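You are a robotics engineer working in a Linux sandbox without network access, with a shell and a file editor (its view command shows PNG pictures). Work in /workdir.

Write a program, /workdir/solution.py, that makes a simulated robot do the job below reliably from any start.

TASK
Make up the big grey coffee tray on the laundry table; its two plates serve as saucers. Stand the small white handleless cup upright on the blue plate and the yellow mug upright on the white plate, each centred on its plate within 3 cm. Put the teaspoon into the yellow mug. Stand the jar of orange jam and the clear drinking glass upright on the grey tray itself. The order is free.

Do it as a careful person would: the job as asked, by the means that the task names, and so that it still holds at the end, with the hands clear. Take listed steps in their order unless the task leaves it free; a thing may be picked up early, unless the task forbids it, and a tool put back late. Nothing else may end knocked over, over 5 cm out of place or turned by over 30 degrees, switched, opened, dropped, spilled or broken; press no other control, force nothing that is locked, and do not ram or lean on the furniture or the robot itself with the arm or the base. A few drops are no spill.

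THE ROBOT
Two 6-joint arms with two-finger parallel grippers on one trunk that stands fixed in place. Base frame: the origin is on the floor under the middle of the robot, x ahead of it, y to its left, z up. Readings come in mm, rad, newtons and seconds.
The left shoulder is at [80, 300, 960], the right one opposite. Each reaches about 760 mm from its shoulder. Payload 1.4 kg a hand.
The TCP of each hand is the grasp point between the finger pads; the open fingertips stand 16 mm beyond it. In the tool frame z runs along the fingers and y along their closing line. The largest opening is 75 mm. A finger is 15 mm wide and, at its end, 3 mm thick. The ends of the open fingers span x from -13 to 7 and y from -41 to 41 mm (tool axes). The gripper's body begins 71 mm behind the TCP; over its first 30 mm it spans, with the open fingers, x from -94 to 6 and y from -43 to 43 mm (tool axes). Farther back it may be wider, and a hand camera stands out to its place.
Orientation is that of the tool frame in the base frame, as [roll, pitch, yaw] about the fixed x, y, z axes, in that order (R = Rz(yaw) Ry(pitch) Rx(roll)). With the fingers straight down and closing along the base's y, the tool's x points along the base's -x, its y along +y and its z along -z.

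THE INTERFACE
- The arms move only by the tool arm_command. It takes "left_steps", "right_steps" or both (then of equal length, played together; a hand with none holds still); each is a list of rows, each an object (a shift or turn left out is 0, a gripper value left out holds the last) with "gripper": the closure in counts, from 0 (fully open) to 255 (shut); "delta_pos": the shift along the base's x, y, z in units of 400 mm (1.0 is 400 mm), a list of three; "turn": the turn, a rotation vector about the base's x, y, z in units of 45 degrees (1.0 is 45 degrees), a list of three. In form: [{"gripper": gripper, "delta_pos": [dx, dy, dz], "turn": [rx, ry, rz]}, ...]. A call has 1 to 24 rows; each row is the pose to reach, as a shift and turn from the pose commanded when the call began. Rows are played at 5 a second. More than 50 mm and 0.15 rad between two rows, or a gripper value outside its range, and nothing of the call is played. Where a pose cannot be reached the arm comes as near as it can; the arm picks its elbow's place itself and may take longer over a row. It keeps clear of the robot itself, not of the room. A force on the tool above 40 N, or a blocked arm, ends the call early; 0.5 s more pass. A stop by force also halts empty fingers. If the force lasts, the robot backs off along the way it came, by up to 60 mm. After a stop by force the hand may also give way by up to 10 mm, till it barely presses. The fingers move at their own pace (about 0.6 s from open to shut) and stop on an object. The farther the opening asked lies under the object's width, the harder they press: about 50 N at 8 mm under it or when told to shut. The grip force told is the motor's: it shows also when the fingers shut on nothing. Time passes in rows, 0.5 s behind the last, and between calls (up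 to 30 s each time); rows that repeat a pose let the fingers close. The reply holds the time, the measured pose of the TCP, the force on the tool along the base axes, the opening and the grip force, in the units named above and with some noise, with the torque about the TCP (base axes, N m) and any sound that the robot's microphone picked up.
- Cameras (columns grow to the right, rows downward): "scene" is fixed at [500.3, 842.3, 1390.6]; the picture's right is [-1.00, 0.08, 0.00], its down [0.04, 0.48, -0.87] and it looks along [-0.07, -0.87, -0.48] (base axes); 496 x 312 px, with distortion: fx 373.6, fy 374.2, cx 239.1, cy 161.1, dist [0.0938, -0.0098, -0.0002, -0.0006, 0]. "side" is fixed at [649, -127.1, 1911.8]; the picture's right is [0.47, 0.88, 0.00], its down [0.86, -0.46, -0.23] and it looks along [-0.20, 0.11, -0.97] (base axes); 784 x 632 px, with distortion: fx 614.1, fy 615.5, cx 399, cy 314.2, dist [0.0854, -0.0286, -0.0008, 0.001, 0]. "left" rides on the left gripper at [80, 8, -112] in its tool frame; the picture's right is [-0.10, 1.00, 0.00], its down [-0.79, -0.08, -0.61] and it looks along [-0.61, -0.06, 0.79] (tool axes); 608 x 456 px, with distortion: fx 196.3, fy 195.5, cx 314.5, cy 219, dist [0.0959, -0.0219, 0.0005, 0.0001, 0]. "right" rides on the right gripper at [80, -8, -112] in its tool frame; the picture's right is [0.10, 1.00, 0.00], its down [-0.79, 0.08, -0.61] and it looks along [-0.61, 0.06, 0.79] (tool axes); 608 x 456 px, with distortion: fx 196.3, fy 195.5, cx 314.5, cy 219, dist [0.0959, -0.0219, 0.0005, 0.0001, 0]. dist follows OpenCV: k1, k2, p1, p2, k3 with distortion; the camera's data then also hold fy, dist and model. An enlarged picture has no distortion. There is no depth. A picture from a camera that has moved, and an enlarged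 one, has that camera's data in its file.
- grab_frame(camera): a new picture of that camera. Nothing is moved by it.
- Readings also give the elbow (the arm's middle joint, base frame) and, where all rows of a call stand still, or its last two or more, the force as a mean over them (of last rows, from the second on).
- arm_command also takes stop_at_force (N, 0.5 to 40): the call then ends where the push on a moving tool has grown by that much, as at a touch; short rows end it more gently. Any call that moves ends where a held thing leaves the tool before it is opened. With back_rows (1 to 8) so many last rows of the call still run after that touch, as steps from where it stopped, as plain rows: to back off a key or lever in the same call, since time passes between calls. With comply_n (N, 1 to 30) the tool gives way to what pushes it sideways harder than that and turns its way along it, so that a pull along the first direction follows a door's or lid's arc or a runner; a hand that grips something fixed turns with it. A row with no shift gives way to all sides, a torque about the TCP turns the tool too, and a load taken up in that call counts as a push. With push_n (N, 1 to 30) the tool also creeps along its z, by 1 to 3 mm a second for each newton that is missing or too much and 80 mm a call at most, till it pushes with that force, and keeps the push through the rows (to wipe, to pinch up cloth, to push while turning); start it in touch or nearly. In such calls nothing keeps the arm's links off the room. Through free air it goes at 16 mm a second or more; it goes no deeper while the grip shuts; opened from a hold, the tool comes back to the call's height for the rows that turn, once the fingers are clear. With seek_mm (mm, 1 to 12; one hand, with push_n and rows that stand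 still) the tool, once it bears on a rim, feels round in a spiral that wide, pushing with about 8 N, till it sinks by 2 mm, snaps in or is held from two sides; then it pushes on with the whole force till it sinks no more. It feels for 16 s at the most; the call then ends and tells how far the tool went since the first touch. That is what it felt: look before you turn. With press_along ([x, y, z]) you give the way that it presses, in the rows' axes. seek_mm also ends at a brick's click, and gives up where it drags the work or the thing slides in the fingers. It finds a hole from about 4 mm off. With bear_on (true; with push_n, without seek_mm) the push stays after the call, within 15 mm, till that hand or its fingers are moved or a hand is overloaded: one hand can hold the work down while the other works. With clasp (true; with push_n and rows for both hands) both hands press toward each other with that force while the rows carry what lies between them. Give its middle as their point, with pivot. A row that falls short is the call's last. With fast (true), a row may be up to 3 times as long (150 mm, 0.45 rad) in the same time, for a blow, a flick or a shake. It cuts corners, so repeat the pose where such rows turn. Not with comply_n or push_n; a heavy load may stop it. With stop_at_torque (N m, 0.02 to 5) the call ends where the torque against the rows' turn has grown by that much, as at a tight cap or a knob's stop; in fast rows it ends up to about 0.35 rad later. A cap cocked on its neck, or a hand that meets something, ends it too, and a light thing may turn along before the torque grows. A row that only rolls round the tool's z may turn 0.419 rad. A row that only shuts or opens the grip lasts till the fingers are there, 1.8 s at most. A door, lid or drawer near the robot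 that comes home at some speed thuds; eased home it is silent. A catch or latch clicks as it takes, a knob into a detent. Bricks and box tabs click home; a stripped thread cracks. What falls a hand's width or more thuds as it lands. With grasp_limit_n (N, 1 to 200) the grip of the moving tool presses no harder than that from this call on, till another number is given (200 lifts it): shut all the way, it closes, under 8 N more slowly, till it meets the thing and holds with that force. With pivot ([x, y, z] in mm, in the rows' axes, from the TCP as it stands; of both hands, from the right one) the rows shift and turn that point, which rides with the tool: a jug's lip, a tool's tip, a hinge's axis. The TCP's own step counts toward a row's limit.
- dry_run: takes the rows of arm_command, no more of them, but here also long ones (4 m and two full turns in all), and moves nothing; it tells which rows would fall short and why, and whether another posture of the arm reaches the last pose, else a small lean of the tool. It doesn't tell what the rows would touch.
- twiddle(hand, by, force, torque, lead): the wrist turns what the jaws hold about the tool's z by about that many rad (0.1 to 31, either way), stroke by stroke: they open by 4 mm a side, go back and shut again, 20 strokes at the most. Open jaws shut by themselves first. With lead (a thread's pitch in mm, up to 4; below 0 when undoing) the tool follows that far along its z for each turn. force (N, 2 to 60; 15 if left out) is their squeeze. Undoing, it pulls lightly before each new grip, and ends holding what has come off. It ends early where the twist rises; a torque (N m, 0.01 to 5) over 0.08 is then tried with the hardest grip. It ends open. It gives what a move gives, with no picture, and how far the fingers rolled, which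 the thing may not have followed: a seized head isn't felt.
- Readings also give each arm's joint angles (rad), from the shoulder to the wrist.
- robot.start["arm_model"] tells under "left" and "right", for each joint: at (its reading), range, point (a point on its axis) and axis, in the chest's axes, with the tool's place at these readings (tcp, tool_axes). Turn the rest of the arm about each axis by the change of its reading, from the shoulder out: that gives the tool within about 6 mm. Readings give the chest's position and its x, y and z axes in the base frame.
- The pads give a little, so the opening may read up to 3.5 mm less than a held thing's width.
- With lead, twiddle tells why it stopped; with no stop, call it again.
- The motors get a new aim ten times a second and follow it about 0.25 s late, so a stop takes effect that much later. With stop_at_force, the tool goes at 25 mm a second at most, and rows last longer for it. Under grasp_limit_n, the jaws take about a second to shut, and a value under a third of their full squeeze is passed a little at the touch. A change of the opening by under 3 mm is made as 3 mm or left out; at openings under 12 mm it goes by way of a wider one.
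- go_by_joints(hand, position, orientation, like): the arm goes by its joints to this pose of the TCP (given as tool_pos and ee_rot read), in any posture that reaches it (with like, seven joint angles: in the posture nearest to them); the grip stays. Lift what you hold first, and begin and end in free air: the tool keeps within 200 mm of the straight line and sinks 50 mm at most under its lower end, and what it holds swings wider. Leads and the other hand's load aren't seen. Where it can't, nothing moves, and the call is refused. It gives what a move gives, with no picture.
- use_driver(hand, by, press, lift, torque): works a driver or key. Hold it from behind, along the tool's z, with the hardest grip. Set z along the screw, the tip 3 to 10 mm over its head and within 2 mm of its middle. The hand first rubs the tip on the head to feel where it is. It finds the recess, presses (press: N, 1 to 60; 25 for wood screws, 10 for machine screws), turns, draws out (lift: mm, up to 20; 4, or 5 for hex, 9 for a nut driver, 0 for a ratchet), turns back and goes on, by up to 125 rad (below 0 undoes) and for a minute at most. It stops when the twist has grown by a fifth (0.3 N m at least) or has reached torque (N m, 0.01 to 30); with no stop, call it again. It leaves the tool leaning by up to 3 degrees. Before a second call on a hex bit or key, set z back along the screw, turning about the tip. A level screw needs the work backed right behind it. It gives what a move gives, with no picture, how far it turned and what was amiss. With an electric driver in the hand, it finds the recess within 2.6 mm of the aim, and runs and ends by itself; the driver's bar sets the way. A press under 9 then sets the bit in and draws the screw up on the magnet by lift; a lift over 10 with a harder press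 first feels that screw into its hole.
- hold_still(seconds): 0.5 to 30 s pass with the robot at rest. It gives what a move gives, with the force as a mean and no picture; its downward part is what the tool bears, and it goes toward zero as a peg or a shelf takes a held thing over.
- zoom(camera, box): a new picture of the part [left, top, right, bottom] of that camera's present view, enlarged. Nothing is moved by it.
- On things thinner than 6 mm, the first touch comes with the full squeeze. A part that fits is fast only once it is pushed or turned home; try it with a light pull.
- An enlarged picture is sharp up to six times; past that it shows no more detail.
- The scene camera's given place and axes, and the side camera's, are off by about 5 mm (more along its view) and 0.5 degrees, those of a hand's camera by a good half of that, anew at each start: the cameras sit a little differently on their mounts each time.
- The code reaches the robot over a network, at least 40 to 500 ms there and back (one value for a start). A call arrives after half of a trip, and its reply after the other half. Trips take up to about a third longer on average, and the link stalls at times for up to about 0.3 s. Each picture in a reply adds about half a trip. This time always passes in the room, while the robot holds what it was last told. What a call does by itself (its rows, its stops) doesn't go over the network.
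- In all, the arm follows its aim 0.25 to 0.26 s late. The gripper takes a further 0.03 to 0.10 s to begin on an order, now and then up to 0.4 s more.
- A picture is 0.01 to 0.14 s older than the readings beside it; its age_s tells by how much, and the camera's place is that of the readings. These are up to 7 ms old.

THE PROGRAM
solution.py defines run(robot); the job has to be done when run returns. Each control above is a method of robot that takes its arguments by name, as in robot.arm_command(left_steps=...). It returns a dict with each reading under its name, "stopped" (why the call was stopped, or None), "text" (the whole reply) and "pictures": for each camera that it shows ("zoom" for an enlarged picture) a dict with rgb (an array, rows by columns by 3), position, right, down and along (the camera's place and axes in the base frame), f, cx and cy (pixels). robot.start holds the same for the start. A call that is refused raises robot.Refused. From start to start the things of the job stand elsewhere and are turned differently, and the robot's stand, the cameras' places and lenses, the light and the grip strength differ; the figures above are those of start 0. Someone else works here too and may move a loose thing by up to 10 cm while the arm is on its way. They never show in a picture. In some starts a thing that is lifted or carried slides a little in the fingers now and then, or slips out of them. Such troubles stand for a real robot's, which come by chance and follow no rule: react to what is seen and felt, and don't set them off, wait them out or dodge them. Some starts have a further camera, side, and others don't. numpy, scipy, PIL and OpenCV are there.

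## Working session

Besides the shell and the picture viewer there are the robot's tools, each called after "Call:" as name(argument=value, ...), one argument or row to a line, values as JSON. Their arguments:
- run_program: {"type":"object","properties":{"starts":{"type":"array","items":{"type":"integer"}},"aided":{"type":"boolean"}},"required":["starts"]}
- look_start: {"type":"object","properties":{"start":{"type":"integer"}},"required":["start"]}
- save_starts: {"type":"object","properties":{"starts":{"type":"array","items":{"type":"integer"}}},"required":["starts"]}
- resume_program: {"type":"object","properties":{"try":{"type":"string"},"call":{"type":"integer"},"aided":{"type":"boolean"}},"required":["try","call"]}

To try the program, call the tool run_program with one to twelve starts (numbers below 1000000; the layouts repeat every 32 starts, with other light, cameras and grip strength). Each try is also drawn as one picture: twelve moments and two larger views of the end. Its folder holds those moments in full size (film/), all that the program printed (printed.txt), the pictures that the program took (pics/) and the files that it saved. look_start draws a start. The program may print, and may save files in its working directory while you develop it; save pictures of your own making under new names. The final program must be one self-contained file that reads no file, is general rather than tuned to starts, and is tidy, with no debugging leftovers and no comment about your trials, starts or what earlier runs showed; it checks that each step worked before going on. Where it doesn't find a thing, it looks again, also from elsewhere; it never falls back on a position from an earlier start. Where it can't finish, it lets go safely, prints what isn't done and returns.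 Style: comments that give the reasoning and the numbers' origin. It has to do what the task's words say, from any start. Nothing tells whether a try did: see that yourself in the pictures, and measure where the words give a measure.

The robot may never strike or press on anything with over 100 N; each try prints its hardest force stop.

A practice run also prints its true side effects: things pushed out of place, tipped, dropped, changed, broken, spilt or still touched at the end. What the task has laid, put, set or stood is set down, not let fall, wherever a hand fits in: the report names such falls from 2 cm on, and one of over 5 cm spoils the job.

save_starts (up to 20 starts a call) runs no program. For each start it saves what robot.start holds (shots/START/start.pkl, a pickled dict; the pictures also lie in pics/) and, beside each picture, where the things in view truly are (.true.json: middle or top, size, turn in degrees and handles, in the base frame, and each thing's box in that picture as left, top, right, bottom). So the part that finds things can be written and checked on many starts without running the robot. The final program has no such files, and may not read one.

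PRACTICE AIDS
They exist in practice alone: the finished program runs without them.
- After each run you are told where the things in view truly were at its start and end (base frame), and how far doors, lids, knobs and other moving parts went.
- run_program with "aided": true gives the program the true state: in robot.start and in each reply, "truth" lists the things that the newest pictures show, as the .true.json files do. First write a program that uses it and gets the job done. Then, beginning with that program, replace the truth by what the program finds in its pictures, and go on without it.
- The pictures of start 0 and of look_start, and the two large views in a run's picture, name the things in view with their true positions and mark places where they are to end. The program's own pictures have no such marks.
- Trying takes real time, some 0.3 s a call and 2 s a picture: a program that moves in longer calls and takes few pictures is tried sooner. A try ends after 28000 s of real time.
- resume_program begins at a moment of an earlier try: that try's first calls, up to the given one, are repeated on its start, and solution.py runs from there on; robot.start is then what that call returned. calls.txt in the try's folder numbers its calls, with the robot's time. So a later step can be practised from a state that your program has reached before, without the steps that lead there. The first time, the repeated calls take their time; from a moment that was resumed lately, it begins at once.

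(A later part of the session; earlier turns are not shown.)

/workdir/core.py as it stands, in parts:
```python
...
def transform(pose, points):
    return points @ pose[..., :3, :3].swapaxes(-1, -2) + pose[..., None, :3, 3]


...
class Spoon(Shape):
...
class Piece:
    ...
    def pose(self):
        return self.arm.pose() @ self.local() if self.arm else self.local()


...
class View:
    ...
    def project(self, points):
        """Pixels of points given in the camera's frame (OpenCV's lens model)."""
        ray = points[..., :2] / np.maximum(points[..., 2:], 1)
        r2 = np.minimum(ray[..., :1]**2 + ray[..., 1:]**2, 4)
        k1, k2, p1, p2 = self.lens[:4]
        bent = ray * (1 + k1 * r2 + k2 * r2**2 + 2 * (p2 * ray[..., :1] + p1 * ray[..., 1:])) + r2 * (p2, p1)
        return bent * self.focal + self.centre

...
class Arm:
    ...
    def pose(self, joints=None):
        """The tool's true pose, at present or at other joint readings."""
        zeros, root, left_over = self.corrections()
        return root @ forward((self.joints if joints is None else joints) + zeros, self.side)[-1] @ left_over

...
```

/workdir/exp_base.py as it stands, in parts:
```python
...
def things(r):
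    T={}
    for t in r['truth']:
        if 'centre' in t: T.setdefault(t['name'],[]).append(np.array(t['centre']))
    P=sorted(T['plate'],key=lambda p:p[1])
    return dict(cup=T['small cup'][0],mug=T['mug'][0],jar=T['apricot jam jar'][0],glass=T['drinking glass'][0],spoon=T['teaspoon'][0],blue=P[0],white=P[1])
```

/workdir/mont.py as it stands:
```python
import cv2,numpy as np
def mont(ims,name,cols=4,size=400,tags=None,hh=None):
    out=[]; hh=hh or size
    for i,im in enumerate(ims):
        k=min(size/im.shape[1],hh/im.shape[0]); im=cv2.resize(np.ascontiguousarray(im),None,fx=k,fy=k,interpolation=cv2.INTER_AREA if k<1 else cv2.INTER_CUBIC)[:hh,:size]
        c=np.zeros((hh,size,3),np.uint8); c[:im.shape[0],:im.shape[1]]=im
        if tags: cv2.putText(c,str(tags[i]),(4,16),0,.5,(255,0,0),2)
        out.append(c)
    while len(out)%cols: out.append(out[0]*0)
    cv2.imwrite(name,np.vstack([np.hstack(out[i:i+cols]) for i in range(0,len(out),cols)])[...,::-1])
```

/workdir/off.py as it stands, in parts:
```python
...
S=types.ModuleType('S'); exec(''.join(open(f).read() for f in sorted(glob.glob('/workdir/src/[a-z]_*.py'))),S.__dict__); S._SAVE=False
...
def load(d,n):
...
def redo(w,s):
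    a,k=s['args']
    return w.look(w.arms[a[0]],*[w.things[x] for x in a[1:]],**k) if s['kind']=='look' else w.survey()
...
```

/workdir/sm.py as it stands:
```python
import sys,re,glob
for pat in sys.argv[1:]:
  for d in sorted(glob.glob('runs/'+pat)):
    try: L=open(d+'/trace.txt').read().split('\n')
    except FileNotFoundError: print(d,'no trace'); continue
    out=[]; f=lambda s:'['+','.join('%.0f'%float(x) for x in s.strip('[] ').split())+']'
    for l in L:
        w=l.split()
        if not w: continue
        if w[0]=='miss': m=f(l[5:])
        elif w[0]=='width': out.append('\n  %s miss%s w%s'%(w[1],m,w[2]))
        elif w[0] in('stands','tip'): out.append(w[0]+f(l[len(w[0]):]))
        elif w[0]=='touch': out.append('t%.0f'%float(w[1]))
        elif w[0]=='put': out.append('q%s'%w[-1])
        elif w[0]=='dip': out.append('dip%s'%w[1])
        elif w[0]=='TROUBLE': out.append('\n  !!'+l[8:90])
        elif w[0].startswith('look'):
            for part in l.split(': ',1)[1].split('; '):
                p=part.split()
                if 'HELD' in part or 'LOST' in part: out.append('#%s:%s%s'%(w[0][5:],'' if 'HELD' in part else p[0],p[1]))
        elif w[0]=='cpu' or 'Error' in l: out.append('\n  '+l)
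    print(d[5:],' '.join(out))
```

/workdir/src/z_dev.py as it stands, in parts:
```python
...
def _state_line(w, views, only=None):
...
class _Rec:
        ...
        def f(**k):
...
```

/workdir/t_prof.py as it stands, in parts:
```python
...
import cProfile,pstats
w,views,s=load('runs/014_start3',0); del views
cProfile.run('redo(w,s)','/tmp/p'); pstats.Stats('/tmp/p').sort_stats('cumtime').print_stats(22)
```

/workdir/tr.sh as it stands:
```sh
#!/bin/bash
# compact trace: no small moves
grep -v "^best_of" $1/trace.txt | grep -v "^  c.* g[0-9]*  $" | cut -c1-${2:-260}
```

Call:
run_program(
  starts=[2,7,8,9,10,11,12,13,14,15],
  aided=true,
)

```text
start 2: the program ran to its end; ended at 213 s after 190 calls; force stops 0; side effects: none; picture: runs/015_start2/film.png
truly, at the start (base frame, mm): small cup middle [469.0, -483.0, 899.0], turned 88.0 degrees; plate middle [530.0, -216.0, 875.0], turned 90.0 degrees; mug middle [488.0, 376.0, 901.0], turned 90.0 degrees; plate middle [530.0, -4.0, 875.0], turned 90.0 degrees; teaspoon middle [350.0, -110.0, 871.0], turned 90.0 degrees; apricot jam jar middle [347.0, 199.0, 911.0], turned 132.0 degrees; drip tray top [470.0, -110.0, 864.0], turned 90.0 degrees; drinking glass middle [471.0, 238.0, 913.0], turned -51.0 degrees; lid middle [347.0, 199.0, 959.0], turned 132.0 degrees; denim patch middle [633.0, 302.0, 861.0], its own corners [[573.0, 388.0, 862.0], [562.0, 230.0, 862.0], [689.0, 218.0, 863.0], [700.0, 376.0, 861.0]], 100% lying open; coin middle [600.0, -520.0, 861.0], turned 90.0 degrees; brass bangle middle [620.0, 445.0, 870.0], turned 90.0 degrees; rolled sports sock pair middle [612.0, -397.0, 883.0]; notions tray middle [620.0, 470.0, 880.0], turned -90.0 degrees; thread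 drawer middle [523.0, 490.0, 668.0], slid to 0.0 (shut 0.0, open 368.0); peg drawer middle [523.0, -650.0, 668.0], slid to 0.0 (shut 0.0, open 368.0)
truly, at the end (base frame, mm): small cup middle [533.0, -216.0, 908.0], turned 122.0 degrees; plate middle [530.0, -216.0, 875.0], turned 90.0 degrees; mug middle [546.0, 3.0, 910.0], turned 24.0 degrees; plate middle [530.0, -4.0, 875.0], turned 90.0 degrees; teaspoon middle [542.0, 0.0, 930.0], turned -156.0 degrees; apricot jam jar middle [359.0, -74.0, 915.0], turned 102.0 degrees; drip tray top [470.0, -110.0, 864.0], turned 90.0 degrees; drinking glass middle [361.0, 44.0, 917.0], turned -79.0 degrees; lid middle [359.0, -74.0, 963.0], turned 102.0 degrees; drip tray middle [470.0, -110.0, 869.0], turned 90.0 degrees
truly, parts that move: thread drawer slides from 0 (shut) to 368 (open) mm: 0 at the start, 0 to 0 on the way, 0 at the end; peg drawer slides from 0 (shut) to 368 (open) mm: 0 at the start, 0 to 0 on the way, 0 at the end; bobbin winder slider slides from 0 (shut) to 30 (open) mm: 0 at the start, 0 to 0 on the way, 0 at the end; ultrasonic start button slides from 0 (shut) to 4 (open) mm: -0 at the start, -0 to -0 on the way, -0 at the end; button press lever turns from -55 (shut) to 0 (open) degrees: -55 at the start, -55 to -55 on the way, -55 at the end; ultrasonic cleaner lid turns from 0 (shut) to 100 (open) degrees: -0 at the start, -0 to -0 on the way, -0 at the end
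[]

start 7: the program ran to its end; ended at 221 s after 201 calls; force stops 0; side effects: none; picture: runs/015_start7/film.png
truly, at the start (base frame, mm): small cup middle [566.0, -401.0, 899.0], turned 158.0 degrees; plate middle [630.0, -166.0, 875.0], turned 90.0 degrees; mug middle [519.0, 413.0, 901.0], turned 90.0 degrees; plate middle [630.0, 46.0, 875.0], turned 90.0 degrees; teaspoon middle [450.0, -60.0, 871.0], turned 90.0 degrees; apricot jam jar middle [413.0, 253.0, 911.0], turned -111.0 degrees; drip tray top [570.0, -60.0, 864.0], turned 90.0 degrees; drinking glass middle [559.0, 233.0, 913.0], turned 171.0 degrees; lid middle [413.0, 253.0, 959.0], turned -111.0 degrees; brass bangle middle [720.0, 495.0, 870.0], turned 90.0 degrees; coin middle [700.0, -470.0, 861.0], turned 90.0 degrees; thread drawer middle [623.0, 540.0, 668.0], slid to 0.0 (shut 0.0, open 368.0); denim patch middle [733.0, 352.0, 861.0], its own corners [[673.0, 438.0, 862.0], [662.0, 280.0, 862.0], [789.0, 268.0, 863.0], [800.0, 426.0, 861.0]], 100% lying open; notions tray middle [720.0, 520.0, 880.0], turned -90.0 degrees; peg drawer middle [623.0, -600.0, 668.0], slid to 0.0 (shut 0.0, open 368.0); rolled sports sock pair middle [712.0, -347.0, 883.0]
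truly, at the end (base frame, mm): small cup middle [627.0, -163.0, 908.0], turned -165.0 degrees; plate middle [630.0, -166.0, 875.0], turned 90.0 degrees; mug middle [647.0, 58.0, 910.0], turned 49.0 degrees; plate middle [630.0, 46.0, 875.0], turned 90.0 degrees; teaspoon middle [647.0, 50.0, 930.0], turned -164.0 degrees; apricot jam jar middle [459.0, -23.0, 915.0], turned -144.0 degrees; drip tray top [570.0, -60.0, 864.0], turned 90.0 degrees; drinking glass middle [462.0, 94.0, 917.0], turned 150.0 degrees; lid middle [459.0, -23.0, 963.0], turned -144.0 degrees
truly, parts that move: thread drawer slides from 0 (shut) to 368 (open) mm: 0 at the start, 0 to 0 on the way, 0 at the end; peg drawer slides from 0 (shut) to 368 (open) mm: 0 at the start, 0 to 0 on the way, 0 at the end; bobbin winder slider slides from 0 (shut) to 30 (open) mm: 0 at the start, 0 to 0 on the way, 0 at the end; ultrasonic start button slides from 0 (shut) to 4 (open) mm: -0 at the start, -0 to -0 on the way, -0 at the end; ultrasonic cleaner lid turns from 0 (shut) to 100 (open) degrees: -0 at the start, -0 to -0 on the way, -0 at the end; button press lever turns from -55 (shut) to 0 (open) degrees: -55 at the start, -55 to -55 on the way, -55 at the end
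the spoon is not where it was
[]

start 8: the program ran to its end; ended at 275 s after 193 calls; force stops 0; side effects: none; picture: runs/015_start8/film.png
truly, at the start (base frame, mm): small cup middle [491.0, -379.0, 899.0], turned 118.0 degrees; plate middle [630.0, -166.0, 875.0], turned 90.0 degrees; mug middle [609.0, 401.0, 901.0], turned 90.0 degrees; plate middle [630.0, 46.0, 875.0], turned 90.0 degrees; teaspoon middle [450.0, -60.0, 871.0], turned 90.0 degrees; apricot jam jar middle [413.0, 294.0, 911.0], turned -110.0 degrees; drip tray top [570.0, -60.0, 864.0], turned 90.0 degrees; drinking glass middle [557.0, 261.0, 913.0], turned 52.0 degrees; lid middle [413.0, 294.0, 959.0], turned -110.0 degrees; coin middle [700.0, -470.0, 861.0], turned 90.0 degrees; brass bangle middle [720.0, 495.0, 870.0], turned 90.0 degrees; thread drawer middle [623.0, 540.0, 668.0], slid to 0.0 (shut 0.0, open 368.0); notions tray middle [720.0, 520.0, 880.0], turned -90.0 degrees; peg drawer middle [623.0, -600.0, 668.0], slid to 0.0 (shut 0.0, open 368.0); denim patch middle [733.0, 352.0, 861.0], its own corners [[673.0, 438.0, 862.0], [662.0, 280.0, 862.0], [789.0, 268.0, 863.0], [800.0, 426.0, 861.0]], 100% lying open; rolled sports sock pair middle [712.0, -347.0, 883.0]
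truly, at the end (base frame, mm): small cup middle [634.0, -166.0, 908.0], turned 125.0 degrees; plate middle [630.0, -166.0, 875.0], turned 90.0 degrees; mug middle [630.0, 62.0, 910.0], turned 97.0 degrees; plate middle [630.0, 46.0, 875.0], turned 90.0 degrees; teaspoon middle [654.0, 56.0, 937.0], turned -154.0 degrees; apricot jam jar middle [460.0, -25.0, 915.0], turned -145.0 degrees; drip tray top [570.0, -60.0, 864.0], turned 90.0 degrees; drinking glass middle [462.0, 94.0, 917.0], turned 27.0 degrees; lid middle [460.0, -25.0, 963.0], turned -145.0 degrees
truly, parts that move: thread drawer slides from 0 (shut) to 368 (open) mm: 0 at the start, 0 to 0 on the way, 0 at the end; peg drawer slides from 0 (shut) to 368 (open) mm: 0 at the start, 0 to 0 on the way, 0 at the end; bobbin winder slider slides from 0 (shut) to 30 (open) mm: 0 at the start, 0 to 0 on the way, 0 at the end; button press lever turns from -55 (shut) to 0 (open) degrees: -55 at the start, -55 to -55 on the way, -55 at the end; ultrasonic start button slides from 0 (shut) to 4 (open) mm: -0 at the start, -0 to -0 on the way, -0 at the end; ultrasonic cleaner lid turns from 0 (shut) to 100 (open) degrees: -0 at the start, -0 to -0 on the way, -0 at the end
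[]

start 9: the program ran to its end; ended at 211 s after 193 calls; force stops 0; side effects: none; picture: runs/015_start9/film.png
truly, at the start (base frame, mm): small cup middle [450.0, -413.0, 899.0], turned -97.0 degrees; plate middle [580.0, -216.0, 875.0], turned 90.0 degrees; mug middle [564.0, 336.0, 901.0], turned 90.0 degrees; plate middle [580.0, -4.0, 875.0], turned 90.0 degrees; teaspoon middle [400.0, -110.0, 871.0], turned 90.0 degrees; apricot jam jar middle [382.0, 250.0, 911.0], turned -50.0 degrees; drip tray top [520.0, -110.0, 864.0], turned 90.0 degrees; drinking glass middle [490.0, 196.0, 913.0], turned 84.0 degrees; lid middle [382.0, 250.0, 959.0], turned -50.0 degrees; brass bangle middle [670.0, 445.0, 870.0], turned 90.0 degrees; notions tray middle [670.0, 470.0, 880.0], turned -90.0 degrees; thread drawer middle [573.0, 490.0, 668.0], slid to 0.0 (shut 0.0, open 368.0); coin middle [650.0, -520.0, 861.0], turned 90.0 degrees; denim patch middle [683.0, 302.0, 861.0], its own corners [[623.0, 388.0, 862.0], [612.0, 230.0, 862.0], [739.0, 218.0, 863.0], [750.0, 376.0, 861.0]], 100% lying open; peg drawer middle [573.0, -650.0, 668.0], slid to 0.0 (shut 0.0, open 368.0); steel bobbin middle [670.0, 590.0, 869.0], turned -90.0 degrees
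truly, at the end (base frame, mm): small cup middle [584.0, -216.0, 908.0], turned -63.0 degrees; plate middle [580.0, -216.0, 875.0], turned 90.0 degrees; mug middle [584.0, 11.0, 910.0], turned 81.0 degrees; plate middle [580.0, -4.0, 875.0], turned 90.0 degrees; teaspoon middle [604.0, 4.0, 937.0], turned -153.0 degrees; apricot jam jar middle [408.0, -77.0, 915.0], turned -94.0 degrees; drip tray top [520.0, -110.0, 864.0], turned 90.0 degrees; drinking glass middle [410.0, 45.0, 917.0], turned 59.0 degrees; lid middle [408.0, -77.0, 963.0], turned -94.0 degrees; drip tray middle [520.0, -110.0, 869.0], turned 90.0 degrees
truly, parts that move: thread drawer slides from 0 (shut) to 368 (open) mm: 0 at the start, 0 to 0 on the way, 0 at the end; peg drawer slides from 0 (shut) to 368 (open) mm: 0 at the start, 0 to 0 on the way, 0 at the end; bobbin winder slider slides from 0 (shut) to 30 (open) mm: 0 at the start, 0 to 0 on the way, 0 at the end; button press lever turns from -55 (shut) to 0 (open) degrees: -55 at the start, -55 to -55 on the way, -55 at the end; ultrasonic start button slides from 0 (shut) to 4 (open) mm: -0 at the start, -0 to -0 on the way, -0 at the end; ultrasonic cleaner lid turns from 0 (shut) to 100 (open) degrees: -0 at the start, -0 to -0 on the way, -0 at the end
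[]

start 10: the program ran to its end; ended at 223 s after 202 calls; force stops 0; side effects: none; picture: runs/015_start10/film.png
truly, at the start (base frame, mm): small cup middle [443.0, -436.0, 899.0], turned 145.0 degrees; plate middle [580.0, -216.0, 875.0], turned 90.0 degrees; mug middle [487.0, 435.0, 901.0], turned 90.0 degrees; plate middle [580.0, -4.0, 875.0], turned 90.0 degrees; teaspoon middle [400.0, -110.0, 871.0], turned 90.0 degrees; apricot jam jar middle [409.0, 193.0, 911.0], turned -110.0 degrees; drip tray top [520.0, -110.0, 864.0], turned 90.0 degrees; drinking glass middle [566.0, 176.0, 913.0], turned -86.0 degrees; lid middle [409.0, 193.0, 959.0], turned -111.0 degrees; denim patch middle [683.0, 302.0, 861.0], its own corners [[623.0, 388.0, 862.0], [612.0, 230.0, 862.0], [739.0, 218.0, 863.0], [750.0, 376.0, 861.0]], 100% lying open; brass bangle middle [670.0, 445.0, 870.0], turned 90.0 degrees; notions tray middle [670.0, 470.0, 880.0], turned -90.0 degrees; thread drawer middle [573.0, 490.0, 668.0], slid to 0.0 (shut 0.0, open 368.0); coin middle [650.0, -520.0, 861.0], turned 90.0 degrees; rolled sports sock pair middle [662.0, -397.0, 883.0]; steel bobbin middle [670.0, 590.0, 869.0], turned -90.0 degrees
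truly, at the end (base frame, mm): small cup middle [583.0, -216.0, 908.0], turned 171.0 degrees; plate middle [581.0, -216.0, 875.0], turned 90.0 degrees; mug middle [586.0, 16.0, 910.0], turned 79.0 degrees; plate middle [581.0, -4.0, 875.0], turned 90.0 degrees; teaspoon middle [604.0, 10.0, 937.0], turned -154.0 degrees; apricot jam jar middle [411.0, -75.0, 915.0], turned -142.0 degrees; drip tray top [521.0, -110.0, 864.0], turned 90.0 degrees; drinking glass middle [411.0, 46.0, 917.0], turned -91.0 degrees; lid middle [411.0, -75.0, 963.0], turned -142.0 degrees; drip tray middle [521.0, -110.0, 869.0], turned 90.0 degrees
truly, parts that move: thread drawer slides from 0 (shut) to 368 (open) mm: 0 at the start, 0 to 0 on the way, 0 at the end; bobbin winder slider slides from 0 (shut) to 30 (open) mm: 0 at the start, 0 to 0 on the way, 0 at the end; button press lever turns from -55 (shut) to 0 (open) degrees: -55 at the start, -55 to -55 on the way, -55 at the end; ultrasonic start button slides from 0 (shut) to 4 (open) mm: -0 at the start, -0 to -0 on the way, -0 at the end; ultrasonic cleaner lid turns from 0 (shut) to 100 (open) degrees: -0 at the start, -0 to -0 on the way, -0 at the end
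[]

start 11: the program ran to its end; ended at 220 s after 194 calls; force stops 0; side effects: none; picture: runs/015_start11/film.png
truly, at the start (base frame, mm): small cup middle [551.0, -342.0, 899.0], turned 125.0 degrees; plate middle [630.0, -66.0, 875.0], turned 90.0 degrees; mug middle [538.0, 443.0, 901.0], turned 90.0 degrees; plate middle [630.0, 146.0, 875.0], turned 90.0 degrees; teaspoon middle [450.0, 40.0, 871.0], turned 90.0 degrees; apricot jam jar middle [435.0, 375.0, 911.0], turned -142.0 degrees; drip tray top [570.0, 40.0, 864.0], turned 90.0 degrees; drinking glass middle [570.0, 320.0, 913.0], turned 90.0 degrees; lid middle [435.0, 375.0, 959.0], turned -142.0 degrees; peg drawer middle [623.0, -500.0, 668.0], slid to 0.0 (shut 0.0, open 368.0); coin middle [700.0, -370.0, 861.0], turned 90.0 degrees; drip tray middle [570.0, 40.0, 869.0], turned 90.0 degrees; rolled sports sock pair middle [712.0, -247.0, 883.0]; pink flannel middle [812.0, -561.0, 863.0], its own corners [[669.0, -435.0, 864.0], [683.0, -694.0, 863.0], [946.0, -683.0, 864.0], [931.0, -423.0, 863.0]], 100% lying open; rolled sports sock pair middle [809.0, -327.0, 884.0]
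truly, at the end (base frame, mm): small cup middle [633.0, -64.0, 908.0], turned 159.0 degrees; plate middle [630.0, -66.0, 875.0], turned 90.0 degrees; mug middle [623.0, 159.0, 910.0], turned 122.0 degrees; plate middle [630.0, 146.0, 875.0], turned 90.0 degrees; teaspoon middle [632.0, 170.0, 938.0], turned -89.0 degrees; apricot jam jar middle [458.0, 76.0, 915.0], turned 179.0 degrees; drip tray top [570.0, 40.0, 864.0], turned 90.0 degrees; drinking glass middle [461.0, 195.0, 917.0], turned 75.0 degrees; lid middle [458.0, 76.0, 963.0], turned 179.0 degrees
truly, parts that move: peg drawer slides from 0 (shut) to 368 (open) mm: 0 at the start, 0 to 0 on the way, 0 at the end; bobbin winder slider slides from 0 (shut) to 30 (open) mm: 0 at the start, 0 to 0 on the way, 0 at the end; button press lever turns from -55 (shut) to 0 (open) degrees: -55 at the start, -55 to -55 on the way, -55 at the end; thread drawer slides from 0 (shut) to 368 (open) mm: 0 at the start, 0 to 0 on the way, 0 at the end; ultrasonic start button slides from 0 (shut) to 4 (open) mm: -0 at the start, -0 to -0 on the way, -0 at the end; ultrasonic cleaner lid turns from 0 (shut) to 100 (open) degrees: -0 at the start, -0 to -0 on the way, -0 at the end
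[]

start 12: the program ran to its end; ended at 214 s after 200 calls; force stops 0; side effects: teaspoon is still touched; picture: runs/015_start12/film.png
truly, at the start (base frame, mm): small cup middle [569.0, -479.0, 899.0], turned 131.0 degrees; plate middle [630.0, -166.0, 875.0], turned 90.0 degrees; mug middle [509.0, 456.0, 901.0], turned 90.0 degrees; plate middle [630.0, 46.0, 875.0], turned 90.0 degrees; teaspoon middle [450.0, -60.0, 871.0], turned 90.0 degrees; apricot jam jar middle [443.0, 333.0, 911.0], turned -111.0 degrees; drip tray top [570.0, -60.0, 864.0], turned 90.0 degrees; drinking glass middle [581.0, 236.0, 913.0], turned 89.0 degrees; lid middle [443.0, 333.0, 959.0], turned -111.0 degrees; coin middle [700.0, -470.0, 861.0], turned 90.0 degrees; peg drawer middle [623.0, -600.0, 668.0], slid to 0.0 (shut 0.0, open 368.0); rolled sports sock pair middle [712.0, -347.0, 883.0]; denim patch middle [733.0, 352.0, 861.0], its own corners [[673.0, 438.0, 862.0], [662.0, 280.0, 862.0], [789.0, 268.0, 863.0], [800.0, 426.0, 861.0]], 100% lying open; drip tray middle [570.0, -60.0, 869.0], turned 90.0 degrees
truly, at the end (base frame, mm): small cup middle [628.0, -163.0, 908.0], turned -169.0 degrees; plate middle [630.0, -166.0, 875.0], turned 90.0 degrees; mug middle [647.0, 57.0, 910.0], turned 45.0 degrees; plate middle [630.0, 46.0, 875.0], turned 90.0 degrees; teaspoon middle [232.0, -256.0, 1132.0], turned 180.0 degrees; apricot jam jar middle [460.0, -26.0, 915.0], turned -151.0 degrees; drip tray top [570.0, -60.0, 864.0], turned 90.0 degrees; drinking glass middle [462.0, 94.0, 917.0], turned 57.0 degrees; lid middle [460.0, -26.0, 963.0], turned -151.0 degrees
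truly, parts that move: peg drawer slides from 0 (shut) to 368 (open) mm: 0 at the start, 0 to 0 on the way, 0 at the end; thread drawer slides from 0 (shut) to 368 (open) mm: 0 at the start, 0 to 0 on the way, 0 at the end; button press lever turns from -55 (shut) to 0 (open) degrees: -55 at the start, -55 to -55 on the way, -55 at the end; ultrasonic start button slides from 0 (shut) to 4 (open) mm: -0 at the start, -0 to -0 on the way, -0 at the end; ultrasonic cleaner lid turns from 0 (shut) to 100 (open) degrees: -0 at the start, -0 to -0 on the way, -0 at the end; bobbin winder slider slides from 0 (shut) to 30 (open) mm: 0 at the start, 0 to 0 on the way, 0 at the end
the spoon is not where it was
the spoon is not where it was
the spoon is not where it was
the spoon is not where it was
the spoon is not where it was
['spoon']

start 13: the program ran to its end; ended at 304 s after 198 calls; force stops 0; side effects: none; picture: runs/015_start13/film.png
truly, at the start (base frame, mm): small cup middle [448.0, -442.0, 899.0], turned -93.0 degrees; plate middle [580.0, -216.0, 875.0], turned 90.0 degrees; mug middle [535.0, 435.0, 901.0], turned 90.0 degrees; plate middle [580.0, -4.0, 875.0], turned 90.0 degrees; teaspoon middle [400.0, -110.0, 871.0], turned 90.0 degrees; apricot jam jar middle [396.0, 266.0, 911.0], turned 26.0 degrees; drip tray top [520.0, -110.0, 864.0], turned 90.0 degrees; drinking glass middle [520.0, 170.0, 913.0], turned 90.0 degrees; lid middle [396.0, 266.0, 959.0], turned 25.0 degrees; denim patch middle [683.0, 302.0, 861.0], its own corners [[623.0, 388.0, 862.0], [612.0, 230.0, 862.0], [739.0, 218.0, 863.0], [750.0, 376.0, 861.0]], 100% lying open; brass bangle middle [670.0, 445.0, 870.0], turned 90.0 degrees; notions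 tray middle [670.0, 470.0, 880.0], turned -90.0 degrees; thread drawer middle [573.0, 490.0, 668.0], slid to 0.0 (shut 0.0, open 368.0); button blank middle [720.0, 50.0, 862.0], turned 90.0 degrees; steel bobbin middle [670.0, 590.0, 869.0], turned -90.0 degrees; button blank middle [760.0, 60.0, 862.0], turned 90.0 degrees
truly, at the end (base frame, mm): small cup middle [583.0, -216.0, 908.0], turned -62.0 degrees; plate middle [580.0, -216.0, 875.0], turned 90.0 degrees; mug middle [598.0, 5.0, 910.0], turned 43.0 degrees; plate middle [580.0, -4.0, 875.0], turned 90.0 degrees; teaspoon middle [608.0, 3.0, 937.0], turned -156.0 degrees; apricot jam jar middle [410.0, -75.0, 915.0], turned -17.0 degrees; drip tray top [520.0, -110.0, 864.0], turned 90.0 degrees; drinking glass middle [411.0, 43.0, 917.0], turned 69.0 degrees; lid middle [410.0, -75.0, 963.0], turned -17.0 degrees; drip tray middle [520.0, -110.0, 869.0], turned 90.0 degrees
truly, parts that move: thread drawer slides from 0 (shut) to 368 (open) mm: 0 at the start, 0 to 0 on the way, 0 at the end; bobbin winder slider slides from 0 (shut) to 30 (open) mm: 0 at the start, 0 to 0 on the way, 0 at the end; button press lever turns from -55 (shut) to 0 (open) degrees: -55 at the start, -55 to -55 on the way, -55 at the end; ultrasonic start button slides from 0 (shut) to 4 (open) mm: -0 at the start, -0 to -0 on the way, -0 at the end; ultrasonic cleaner lid turns from 0 (shut) to 100 (open) degrees: -0 at the start, -0 to -0 on the way, -0 at the end; peg drawer slides from 0 (shut) to 368 (open) mm: 0 at the start, 0 to 0 on the way, 0 at the end
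[]

start 14: the program ran to its end; ended at 249 s after 194 calls; force stops 0; side effects: none; picture: runs/015_start14/film.png
truly, at the start (base frame, mm): small cup middle [582.0, -432.0, 899.0], turned -54.0 degrees; plate middle [630.0, -166.0, 875.0], turned 90.0 degrees; mug middle [594.0, 472.0, 901.0], turned 90.0 degrees; plate middle [630.0, 46.0, 875.0], turned 90.0 degrees; teaspoon middle [450.0, -60.0, 871.0], turned 90.0 degrees; apricot jam jar middle [459.0, 278.0, 911.0], turned -73.0 degrees; drip tray top [570.0, -60.0, 864.0], turned 90.0 degrees; drinking glass middle [570.0, 220.0, 913.0], turned 90.0 degrees; lid middle [459.0, 278.0, 959.0], turned -73.0 degrees; coin middle [700.0, -470.0, 861.0], turned 90.0 degrees; peg drawer middle [623.0, -600.0, 668.0], slid to 0.0 (shut 0.0, open 368.0); rolled sports sock pair middle [712.0, -347.0, 883.0]; denim patch middle [733.0, 352.0, 861.0], its own corners [[673.0, 438.0, 862.0], [662.0, 280.0, 862.0], [789.0, 268.0, 863.0], [800.0, 426.0, 861.0]], 100% lying open; drip tray middle [570.0, -60.0, 869.0], turned 90.0 degrees
truly, at the end (base frame, mm): small cup middle [634.0, -165.0, 908.0], turned -54.0 degrees; plate middle [630.0, -166.0, 875.0], turned 90.0 degrees; mug middle [649.0, 58.0, 910.0], turned 46.0 degrees; plate middle [630.0, 46.0, 875.0], turned 90.0 degrees; teaspoon middle [659.0, 56.0, 937.0], turned -154.0 degrees; apricot jam jar middle [461.0, -25.0, 915.0], turned -105.0 degrees; drip tray top [570.0, -60.0, 864.0], turned 90.0 degrees; drinking glass middle [460.0, 92.0, 917.0], turned 59.0 degrees; lid middle [461.0, -25.0, 963.0], turned -105.0 degrees
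truly, parts that move: peg drawer slides from 0 (shut) to 368 (open) mm: 0 at the start, 0 to 0 on the way, 0 at the end; bobbin winder slider slides from 0 (shut) to 30 (open) mm: 0 at the start, 0 to 0 on the way, 0 at the end; sewing speed slider slides from 0 (shut) to 30 (open) mm: 0 at the start, 0 to 0 on the way, 0 at the end; thread drawer slides from 0 (shut) to 368 (open) mm: 0 at the start, 0 to 0 on the way, 0 at the end; ultrasonic start button slides from 0 (shut) to 4 (open) mm: -0 at the start, -0 to -0 on the way, -0 at the end; ultrasonic cleaner lid turns from 0 (shut) to 100 (open) degrees: -0 at the start, -0 to -0 on the way, -0 at the end; button press lever turns from -55 (shut) to 0 (open) degrees: -55 at the start, -55 to -55 on the way, -55 at the end
[]

start 15: the program ran to its end; ended at 233 s after 198 calls; force stops 0; side effects: none; picture: runs/015_start15/film.png
truly, at the start (base frame, mm): small cup middle [600.0, -368.0, 899.0], turned -109.0 degrees; plate middle [625.0, -151.0, 875.0], turned 90.0 degrees; mug middle [513.0, 458.0, 901.0], turned 90.0 degrees; plate middle [625.0, 61.0, 875.0], turned 90.0 degrees; teaspoon middle [445.0, -45.0, 871.0], turned 90.0 degrees; apricot jam jar middle [413.0, 277.0, 911.0], turned 15.0 degrees; drip tray top [565.0, -45.0, 864.0], turned 90.0 degrees; drinking glass middle [561.0, 254.0, 913.0], turned -80.0 degrees; lid middle [413.0, 277.0, 959.0], turned 15.0 degrees; brass bangle middle [720.0, 495.0, 870.0], turned 90.0 degrees; thread drawer middle [623.0, 540.0, 668.0], slid to 0.0 (shut 0.0, open 368.0); notions tray middle [720.0, 520.0, 880.0], turned -90.0 degrees; denim patch middle [733.0, 352.0, 861.0], its own corners [[673.0, 438.0, 862.0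], [662.0, 280.0, 862.0], [789.0, 268.0, 863.0], [800.0, 426.0, 861.0]], 100% lying open; drip tray middle [565.0, -45.0, 869.0], turned 90.0 degrees; rolled sports sock pair middle [712.0, -347.0, 883.0]; steel bobbin middle [720.0, 640.0, 869.0], turned -90.0 degrees
truly, at the end (base frame, mm): small cup middle [626.0, -149.0, 908.0], turned -56.0 degrees; plate middle [625.0, -151.0, 875.0], turned 90.0 degrees; mug middle [643.0, 72.0, 910.0], turned 51.0 degrees; plate middle [626.0, 61.0, 875.0], turned 90.0 degrees; teaspoon middle [644.0, 65.0, 931.0], turned -172.0 degrees; apricot jam jar middle [456.0, -11.0, 915.0], turned -17.0 degrees; drip tray top [565.0, -45.0, 864.0], turned 90.0 degrees; drinking glass middle [456.0, 110.0, 917.0], turned -101.0 degrees; lid middle [456.0, -11.0, 963.0], turned -17.0 degrees
truly, parts that move: thread drawer slides from 0 (shut) to 368 (open) mm: 0 at the start, 0 to 0 on the way, 0 at the end; bobbin winder slider slides from 0 (shut) to 30 (open) mm: 0 at the start, 0 to 0 on the way, 0 at the end; ultrasonic start button slides from 0 (shut) to 4 (open) mm: -0 at the start, -0 to -0 on the way, -0 at the end; button press lever turns from -55 (shut) to 0 (open) degrees: -55 at the start, -55 to -55 on the way, -55 at the end; ultrasonic cleaner lid turns from 0 (shut) to 100 (open) degrees: -0 at the start, -0 to -0 on the way, -0 at the end
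[]
```

```bash
cd /workdir; python3 sm.py '015*' | grep -v "^  \(mug\|cup\|jar\|glass\|cpu\)" | cut -c1-260; python3 sm.py '015*' | grep -o "stands\[[^]]*\]" | tr '\n' ' ' | sed 's/stands//g'; python3 sm.py '015*' | grep -o "miss\[[^]]*\]" | tr '\n' ' ' | sed 's/miss//g'; grep -c "^plan" runs/015*/trace.txt | tr '\n' ' '; ./tr.sh runs/015_start12 600 | grep -A3 "width spoon" | cut -c1-420
```

```text
015_start10 
  spoon miss[-1,0,1] w6.8 #19:1.10[1,-5,0] dip0.99 #20:1.07[2,-4,0] #21:1.03[1,-4,0] #22:0.73[3,-3,4] tip[-1,1,11] 
015_start11 
  spoon miss[0,-2,-0] w1.6 #19:0.69[0,-1,0] dip0.74 #20:1.00[-2,1,2] #21:1.05[-1,0,2] #22:0.89[-2,0,1] tip[-2,-0,7] 
015_start12 
  spoon miss[-0,0,-1] w1.9 #18:0.45[3,2,-11] dip0.35 #19:0.23!LOST[9,6,-7] 
  !!the spoon is not where it was dip0.36 #20:0.22!LOST[9,6,-6] 
  !!the spoon is not where it was dip0.36 #21:0.32!LOST[9,5,-6] 
  !!the spoon is not where it was dip0.36 #22:0.28!LOST[10,6,-5] 
  !!the spoon is not where it was dip0.36 #23:0.34!LOST[9,5,-6] 
  !!the spoon is not where it was #24:-!LOST #25:-!LOST #26:-!LOST 
015_start13 
  spoon miss[-0,-1,-2] w6.8 #18:1.04[-3,2,-1] dip0.99 #19:1.06[-1,3,-2] #20:0.99[-1,3,-2] #21:1.00[0,2,-1] tip[0,-0,8] 
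015_start14 
  spoon miss[-0,-1,-0] w7.0 #18:1.06[1,-1,0] dip0.99 #19:0.94[1,-1,-1] #20:0.94[2,-1,-3] #21:1.05[0,-3,-2] tip[-7,-5,8] 
015_start15 
  spoon miss[-1,-1,-2] w1.4 #18:0.82[1,-3,0] dip0.31 #19:0.89[0,-2,0] #20:0.86[1,-1,0] #21:0.54[1,0,0] tip[-15,5,9] 
015_start2 
  spoon miss[-1,1,2] w7.0 #18:1.11[-1,3,0] dip0.99 #19:1.06[0,4,0] #20:1.08[1,4,0] #21:1.06[0,3,-1] tip[-1,-2,6] 
015_start7 
  spoon miss[-1,-0,-0] w1.8 #18:0.79[1,-4,1] dip0.7 #19:0.41!LOST[-8,5,6] 
  !!the spoon is not where it was dip0.7 #20:0.86[0,-2,1] #21:0.86[0,-2,1] #22:0.60[-1,-1,0] tip[-11,4,9] 
015_start8 
  spoon miss[-0,-0,-0] w7.1 #18:1.00[-1,0,0] dip0.99 #19:0.99[-1,0,0] #20:1.06[-1,0,-1] #21:0.93[-1,0,-1] tip[-3,1,9] 
015_start9 
  spoon miss[0,-2,-0] w6.9 #18:1.12[1,-2,0] dip0.99 #19:1.11[2,-3,-1] #20:1.06[3,-3,-1] #21:1.02[3,-3,-1] tip[-2,-0,7] 
[2,-0,2] [3,-0,-0] [0,-0,0] [-1,0,1] [5,-1,3] [3,2,1] [1,0,-1] [2,-1,2] [4,-2,3] [-2,3,1] [2,-2,-1] [1,-1,2] [5,-3,2] [3,-0,-0] [1,-0,0] [1,-2,1] [6,-2,4] [4,1,1] [1,-1,-0] [-0,-3,1] [7,-3,4] [1,2,2] [2,-2,-0] [0,-2,-1] [-1,-1,3] [3,0,-0] [1,-0,-1] [-1,1,5] [5,-2,3] [-2,3,-0] [2,0,-0] [0,-1,1] [3,-3,3] [4,1,1] [1,-1,-0] [1,-2,2] [2,-3,3] [4,-1,0] [1,-3,-0] [-0,-0,2] [3,-4,1] [0,0,1] [-1,0,1] [1,1,2] [-0,1,-0] [-5,0,-2] [-1,1,-1] [0,-2,-0] [0,-0,1] [-1,-0,1] [-2,0,-1] [-1,1,0] [-0,0,-1] [-1,0,-2] [0,-1,0] [-2,-1,-2] [-2,1,-2] [-0,-1,-2] [0,1,1] [-1,-1,-2] [1,1,-2] [-0,-0,1] [-0,-1,-0] [-1,-0,-1] [-2,-1,-0] [-1,-2,-0] [-2,1,-4] [-1,-1,-2] [-0,0,-0] [-1,1,-0] [-2,-2,-3] [-1,1,-1] [-1,1,2] [1,-0,-0] [1,-2,0] [0,0,0] [1,2,-1] [-1,-0,-0] [-2,1,-2] [-1,-1,-1] [-0,0,1] [1,3,1] [-0,-0,-0] [-1,1,1] [1,-2,1] [1,-0,2] [-1,1,-2] [0,-2,-0] [0,1,1] [-2,0,-1] runs/015_start10/trace.txt:11 runs/015_start11/trace.txt:11 runs/015_start12/trace.txt:10 runs/015_start13/trace.txt:10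 runs/015_start14/trace.txt:10 runs/015_start15/trace.txt:10 runs/015_start2/trace.txt:10 runs/015_start7/trace.txt:10 runs/015_start8/trace.txt:10 runs/015_start9/trace.txt:10 width spoon 1.9
look#18 right n=5: blue 0.67; white 1.16; tray 0.71; mug 1.27[2,0,0]; jar 1.14[0,-2,2]; cup 1.00[2,-1,0]; glass 1.58[1,-2,0]; spoon 0.45[3,2,-11] HELD tilt 85.4(86) x[0.94, 0.2, -0.28] z[0.19, -0.98, -0.06] at [33.0, 11.0, 17.0]
dip 0.35 [-0.41 -0.23 -0.88] [ 0.72  0.67 -0.19]
look#19 right n=5: blue 0.89; white 1.06; mug 0.86[2,-1,0]; cup 1.07[2,-1,0]; glass 0.70[1,-2,0]; spoon 0.23!LOST[9,6,-7] HELD tilt 95.3(94) x[0.94, 0.2, -0.28] z[0.19, -0.98, -0.06] at [33.0, 11.0, 17.0]
```

```bash
cd /workdir && python3 - <<'E'
import cv2
from mont import mont
fs=['015_start12/ov18_1','015_start12/ov18_2','015_start12/ov19_1','015_start12/ov19_2','015_start7/ov18_1','015_start7/ov19_1','015_start7/ov19_2','015_start15/ov19_1','015_start11/ov20_1']
mont([cv2.imread('runs/%s.jpg'%f)[...,::-1] for f in fs],'v/a.png',3,560,[f[9:] for f in fs],420)
E
```

```text
(no output)
```

View /workdir/v/a.png

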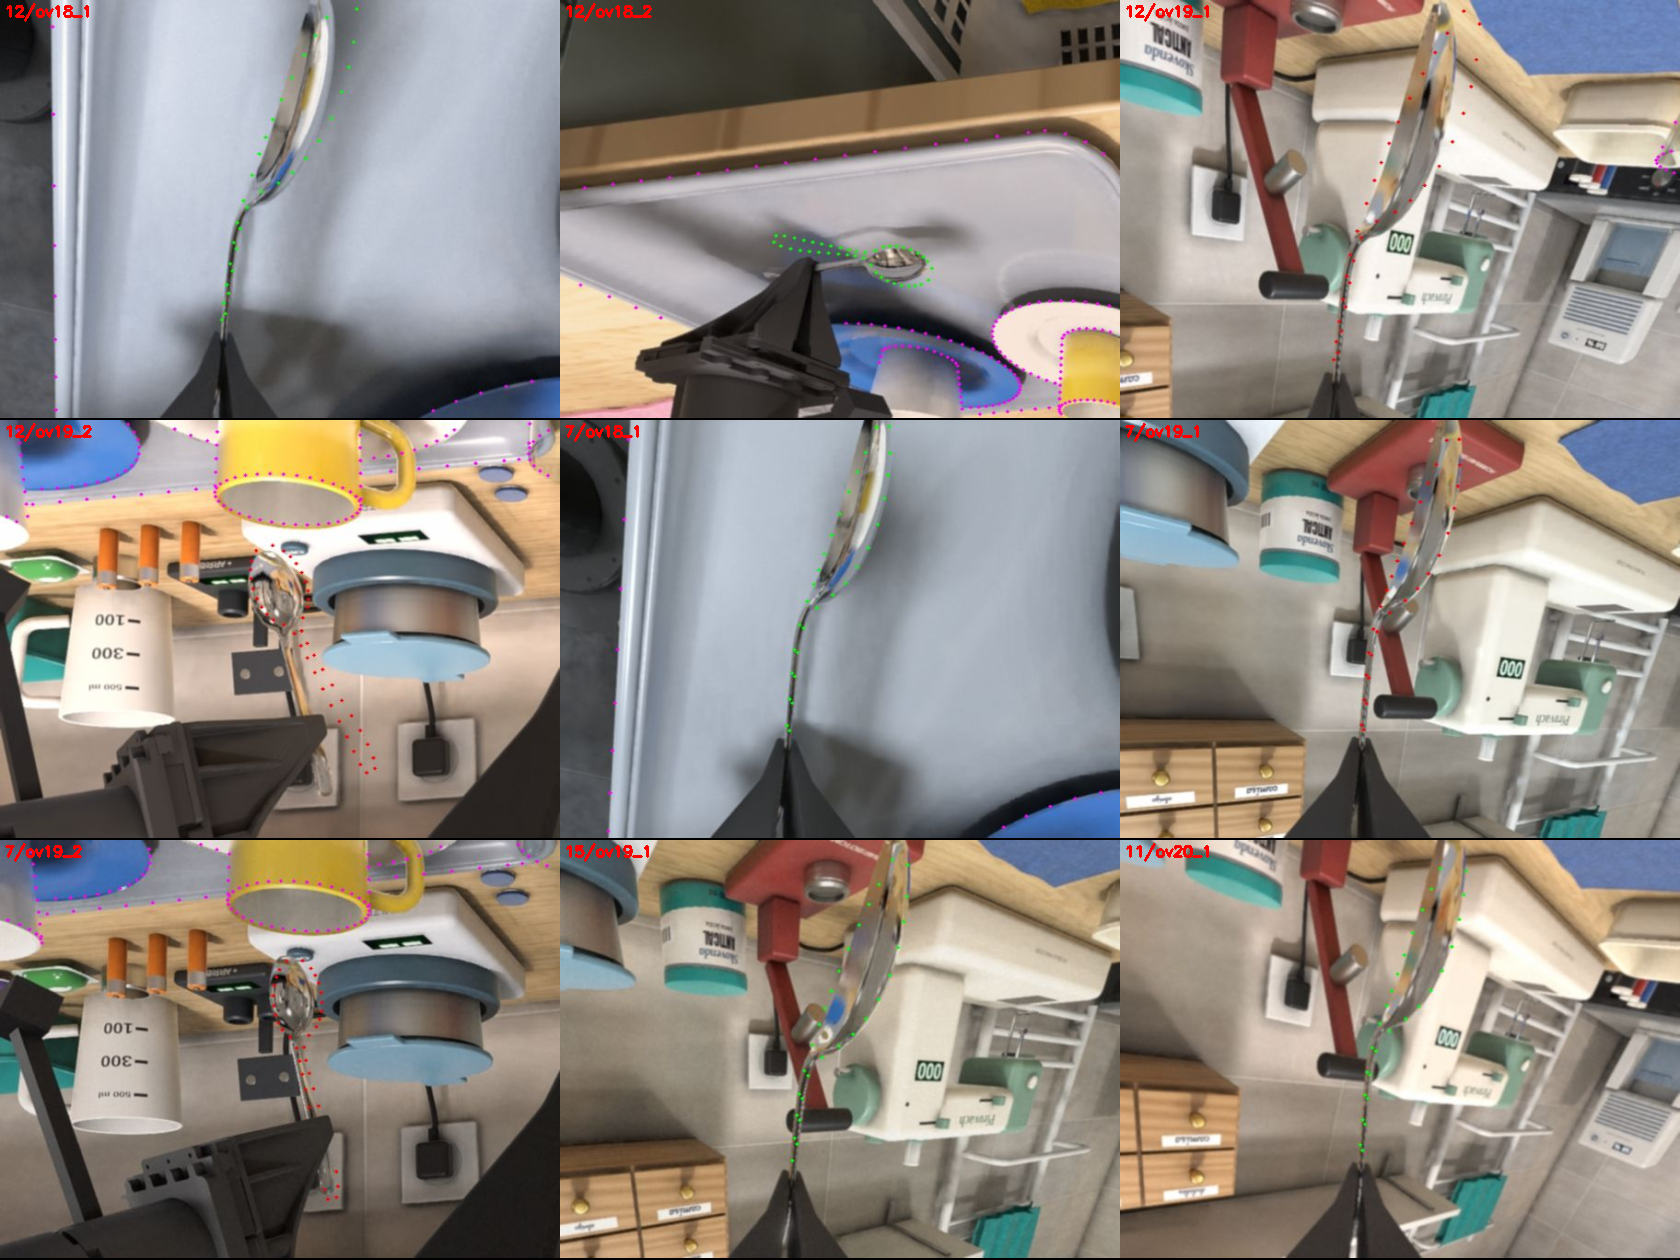

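```bash
cd /workdir && cat > t_rect.py <<'E'
from off import *
ims=[]
def rect(w,v,plane,k=8):
    sp=w.things['spoon']; xs=np.arange(-75,75,1/k); ys=np.arange(22,-18 if plane=='xy' else -6,-1/k)
    Xg,Yg=np.meshgrid(xs,ys)
    P=np.stack([Xg,Yg*0,Yg],-1) if plane=='xz' else np.stack([Xg,Yg,np.interp(Xg,Spoon.PROFILE[:,0],Spoon.PROFILE[:,2])],-1)
    u=v.project(transform(inv(v.eye)@sp.pose(),P.reshape(-1,3))).reshape(*Xg.shape,2).astype(np.float32)
    im=cv2.remap(v.image,u,None,cv2.INTER_CUBIC).clip(0,255).astype(np.uint8)
    for x in range(-70,71,10): cv2.line(im,((x+75)*k,0),((x+75)*k,10),(255,0,0),1); cv2.putText(im,str(x),((x+75)*k+2,20),0,.4,(255,0,0),1)
    for y in range(-15,21,5): cv2.line(im,(0,(22-y)*k),(10,(22-y)*k),(255,0,0),1); cv2.putText(im,str(y),(12,(22-y)*k+4),0,.4,(255,0,0),1)
    for x,hw,z,d in Spoon.PROFILE:
        for y in ((z,z-d) if plane=='xz' else (hw,-hw)): cv2.circle(im,(int((x+75)*k),int((22-y)*k)),2,(0,255,0),-1)
    return im
for d,n,plane,i in [('015_start7',18,'xz',1),('014_start3',19,'xz',1),('015_start15',18,'xz',1),('015_start9',18,'xy',1),('015_start9',15,'xy',1)]:
    w,views,s=load('runs/'+d,n); views=redo(w,s); print(d,S._state_line(w,views,['spoon']))
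    ims.append(rect(w,views[i],plane))
cv2.imwrite('v/a.png',np.vstack(ims)[...,::-1])
E
python3 t_rect.py
```

```text
015_start7 spoon 0.79[1,-4,1] HELD tilt 90.9(86) x[0.99, 0.16, 0.04] z[0.16, -0.99, 0.06] at [28.0, 10.0, 8.0]
014_start3 spoon 0.91[1,-2,0] HELD tilt 92.8(87) x[0.98, 0.16, 0.1] z[0.15, -0.99, 0.08] at [27.0, 9.0, 13.0]
015_start15 spoon 0.82[1,-3,0] HELD tilt 90.7(86) x[0.98, 0.16, -0.11] z[0.16, -0.99, 0.04] at [28.0, 10.0, 2.0]
015_start9 spoon 1.12[1,-2,0] HELD tilt 0.7(1) x[0.99, 0.02, 0.17] z[0.17, 0.0, -0.99] at [30.0, 1.0, 23.0]
015_start9 spoon 0.87[2,-1,0]
```

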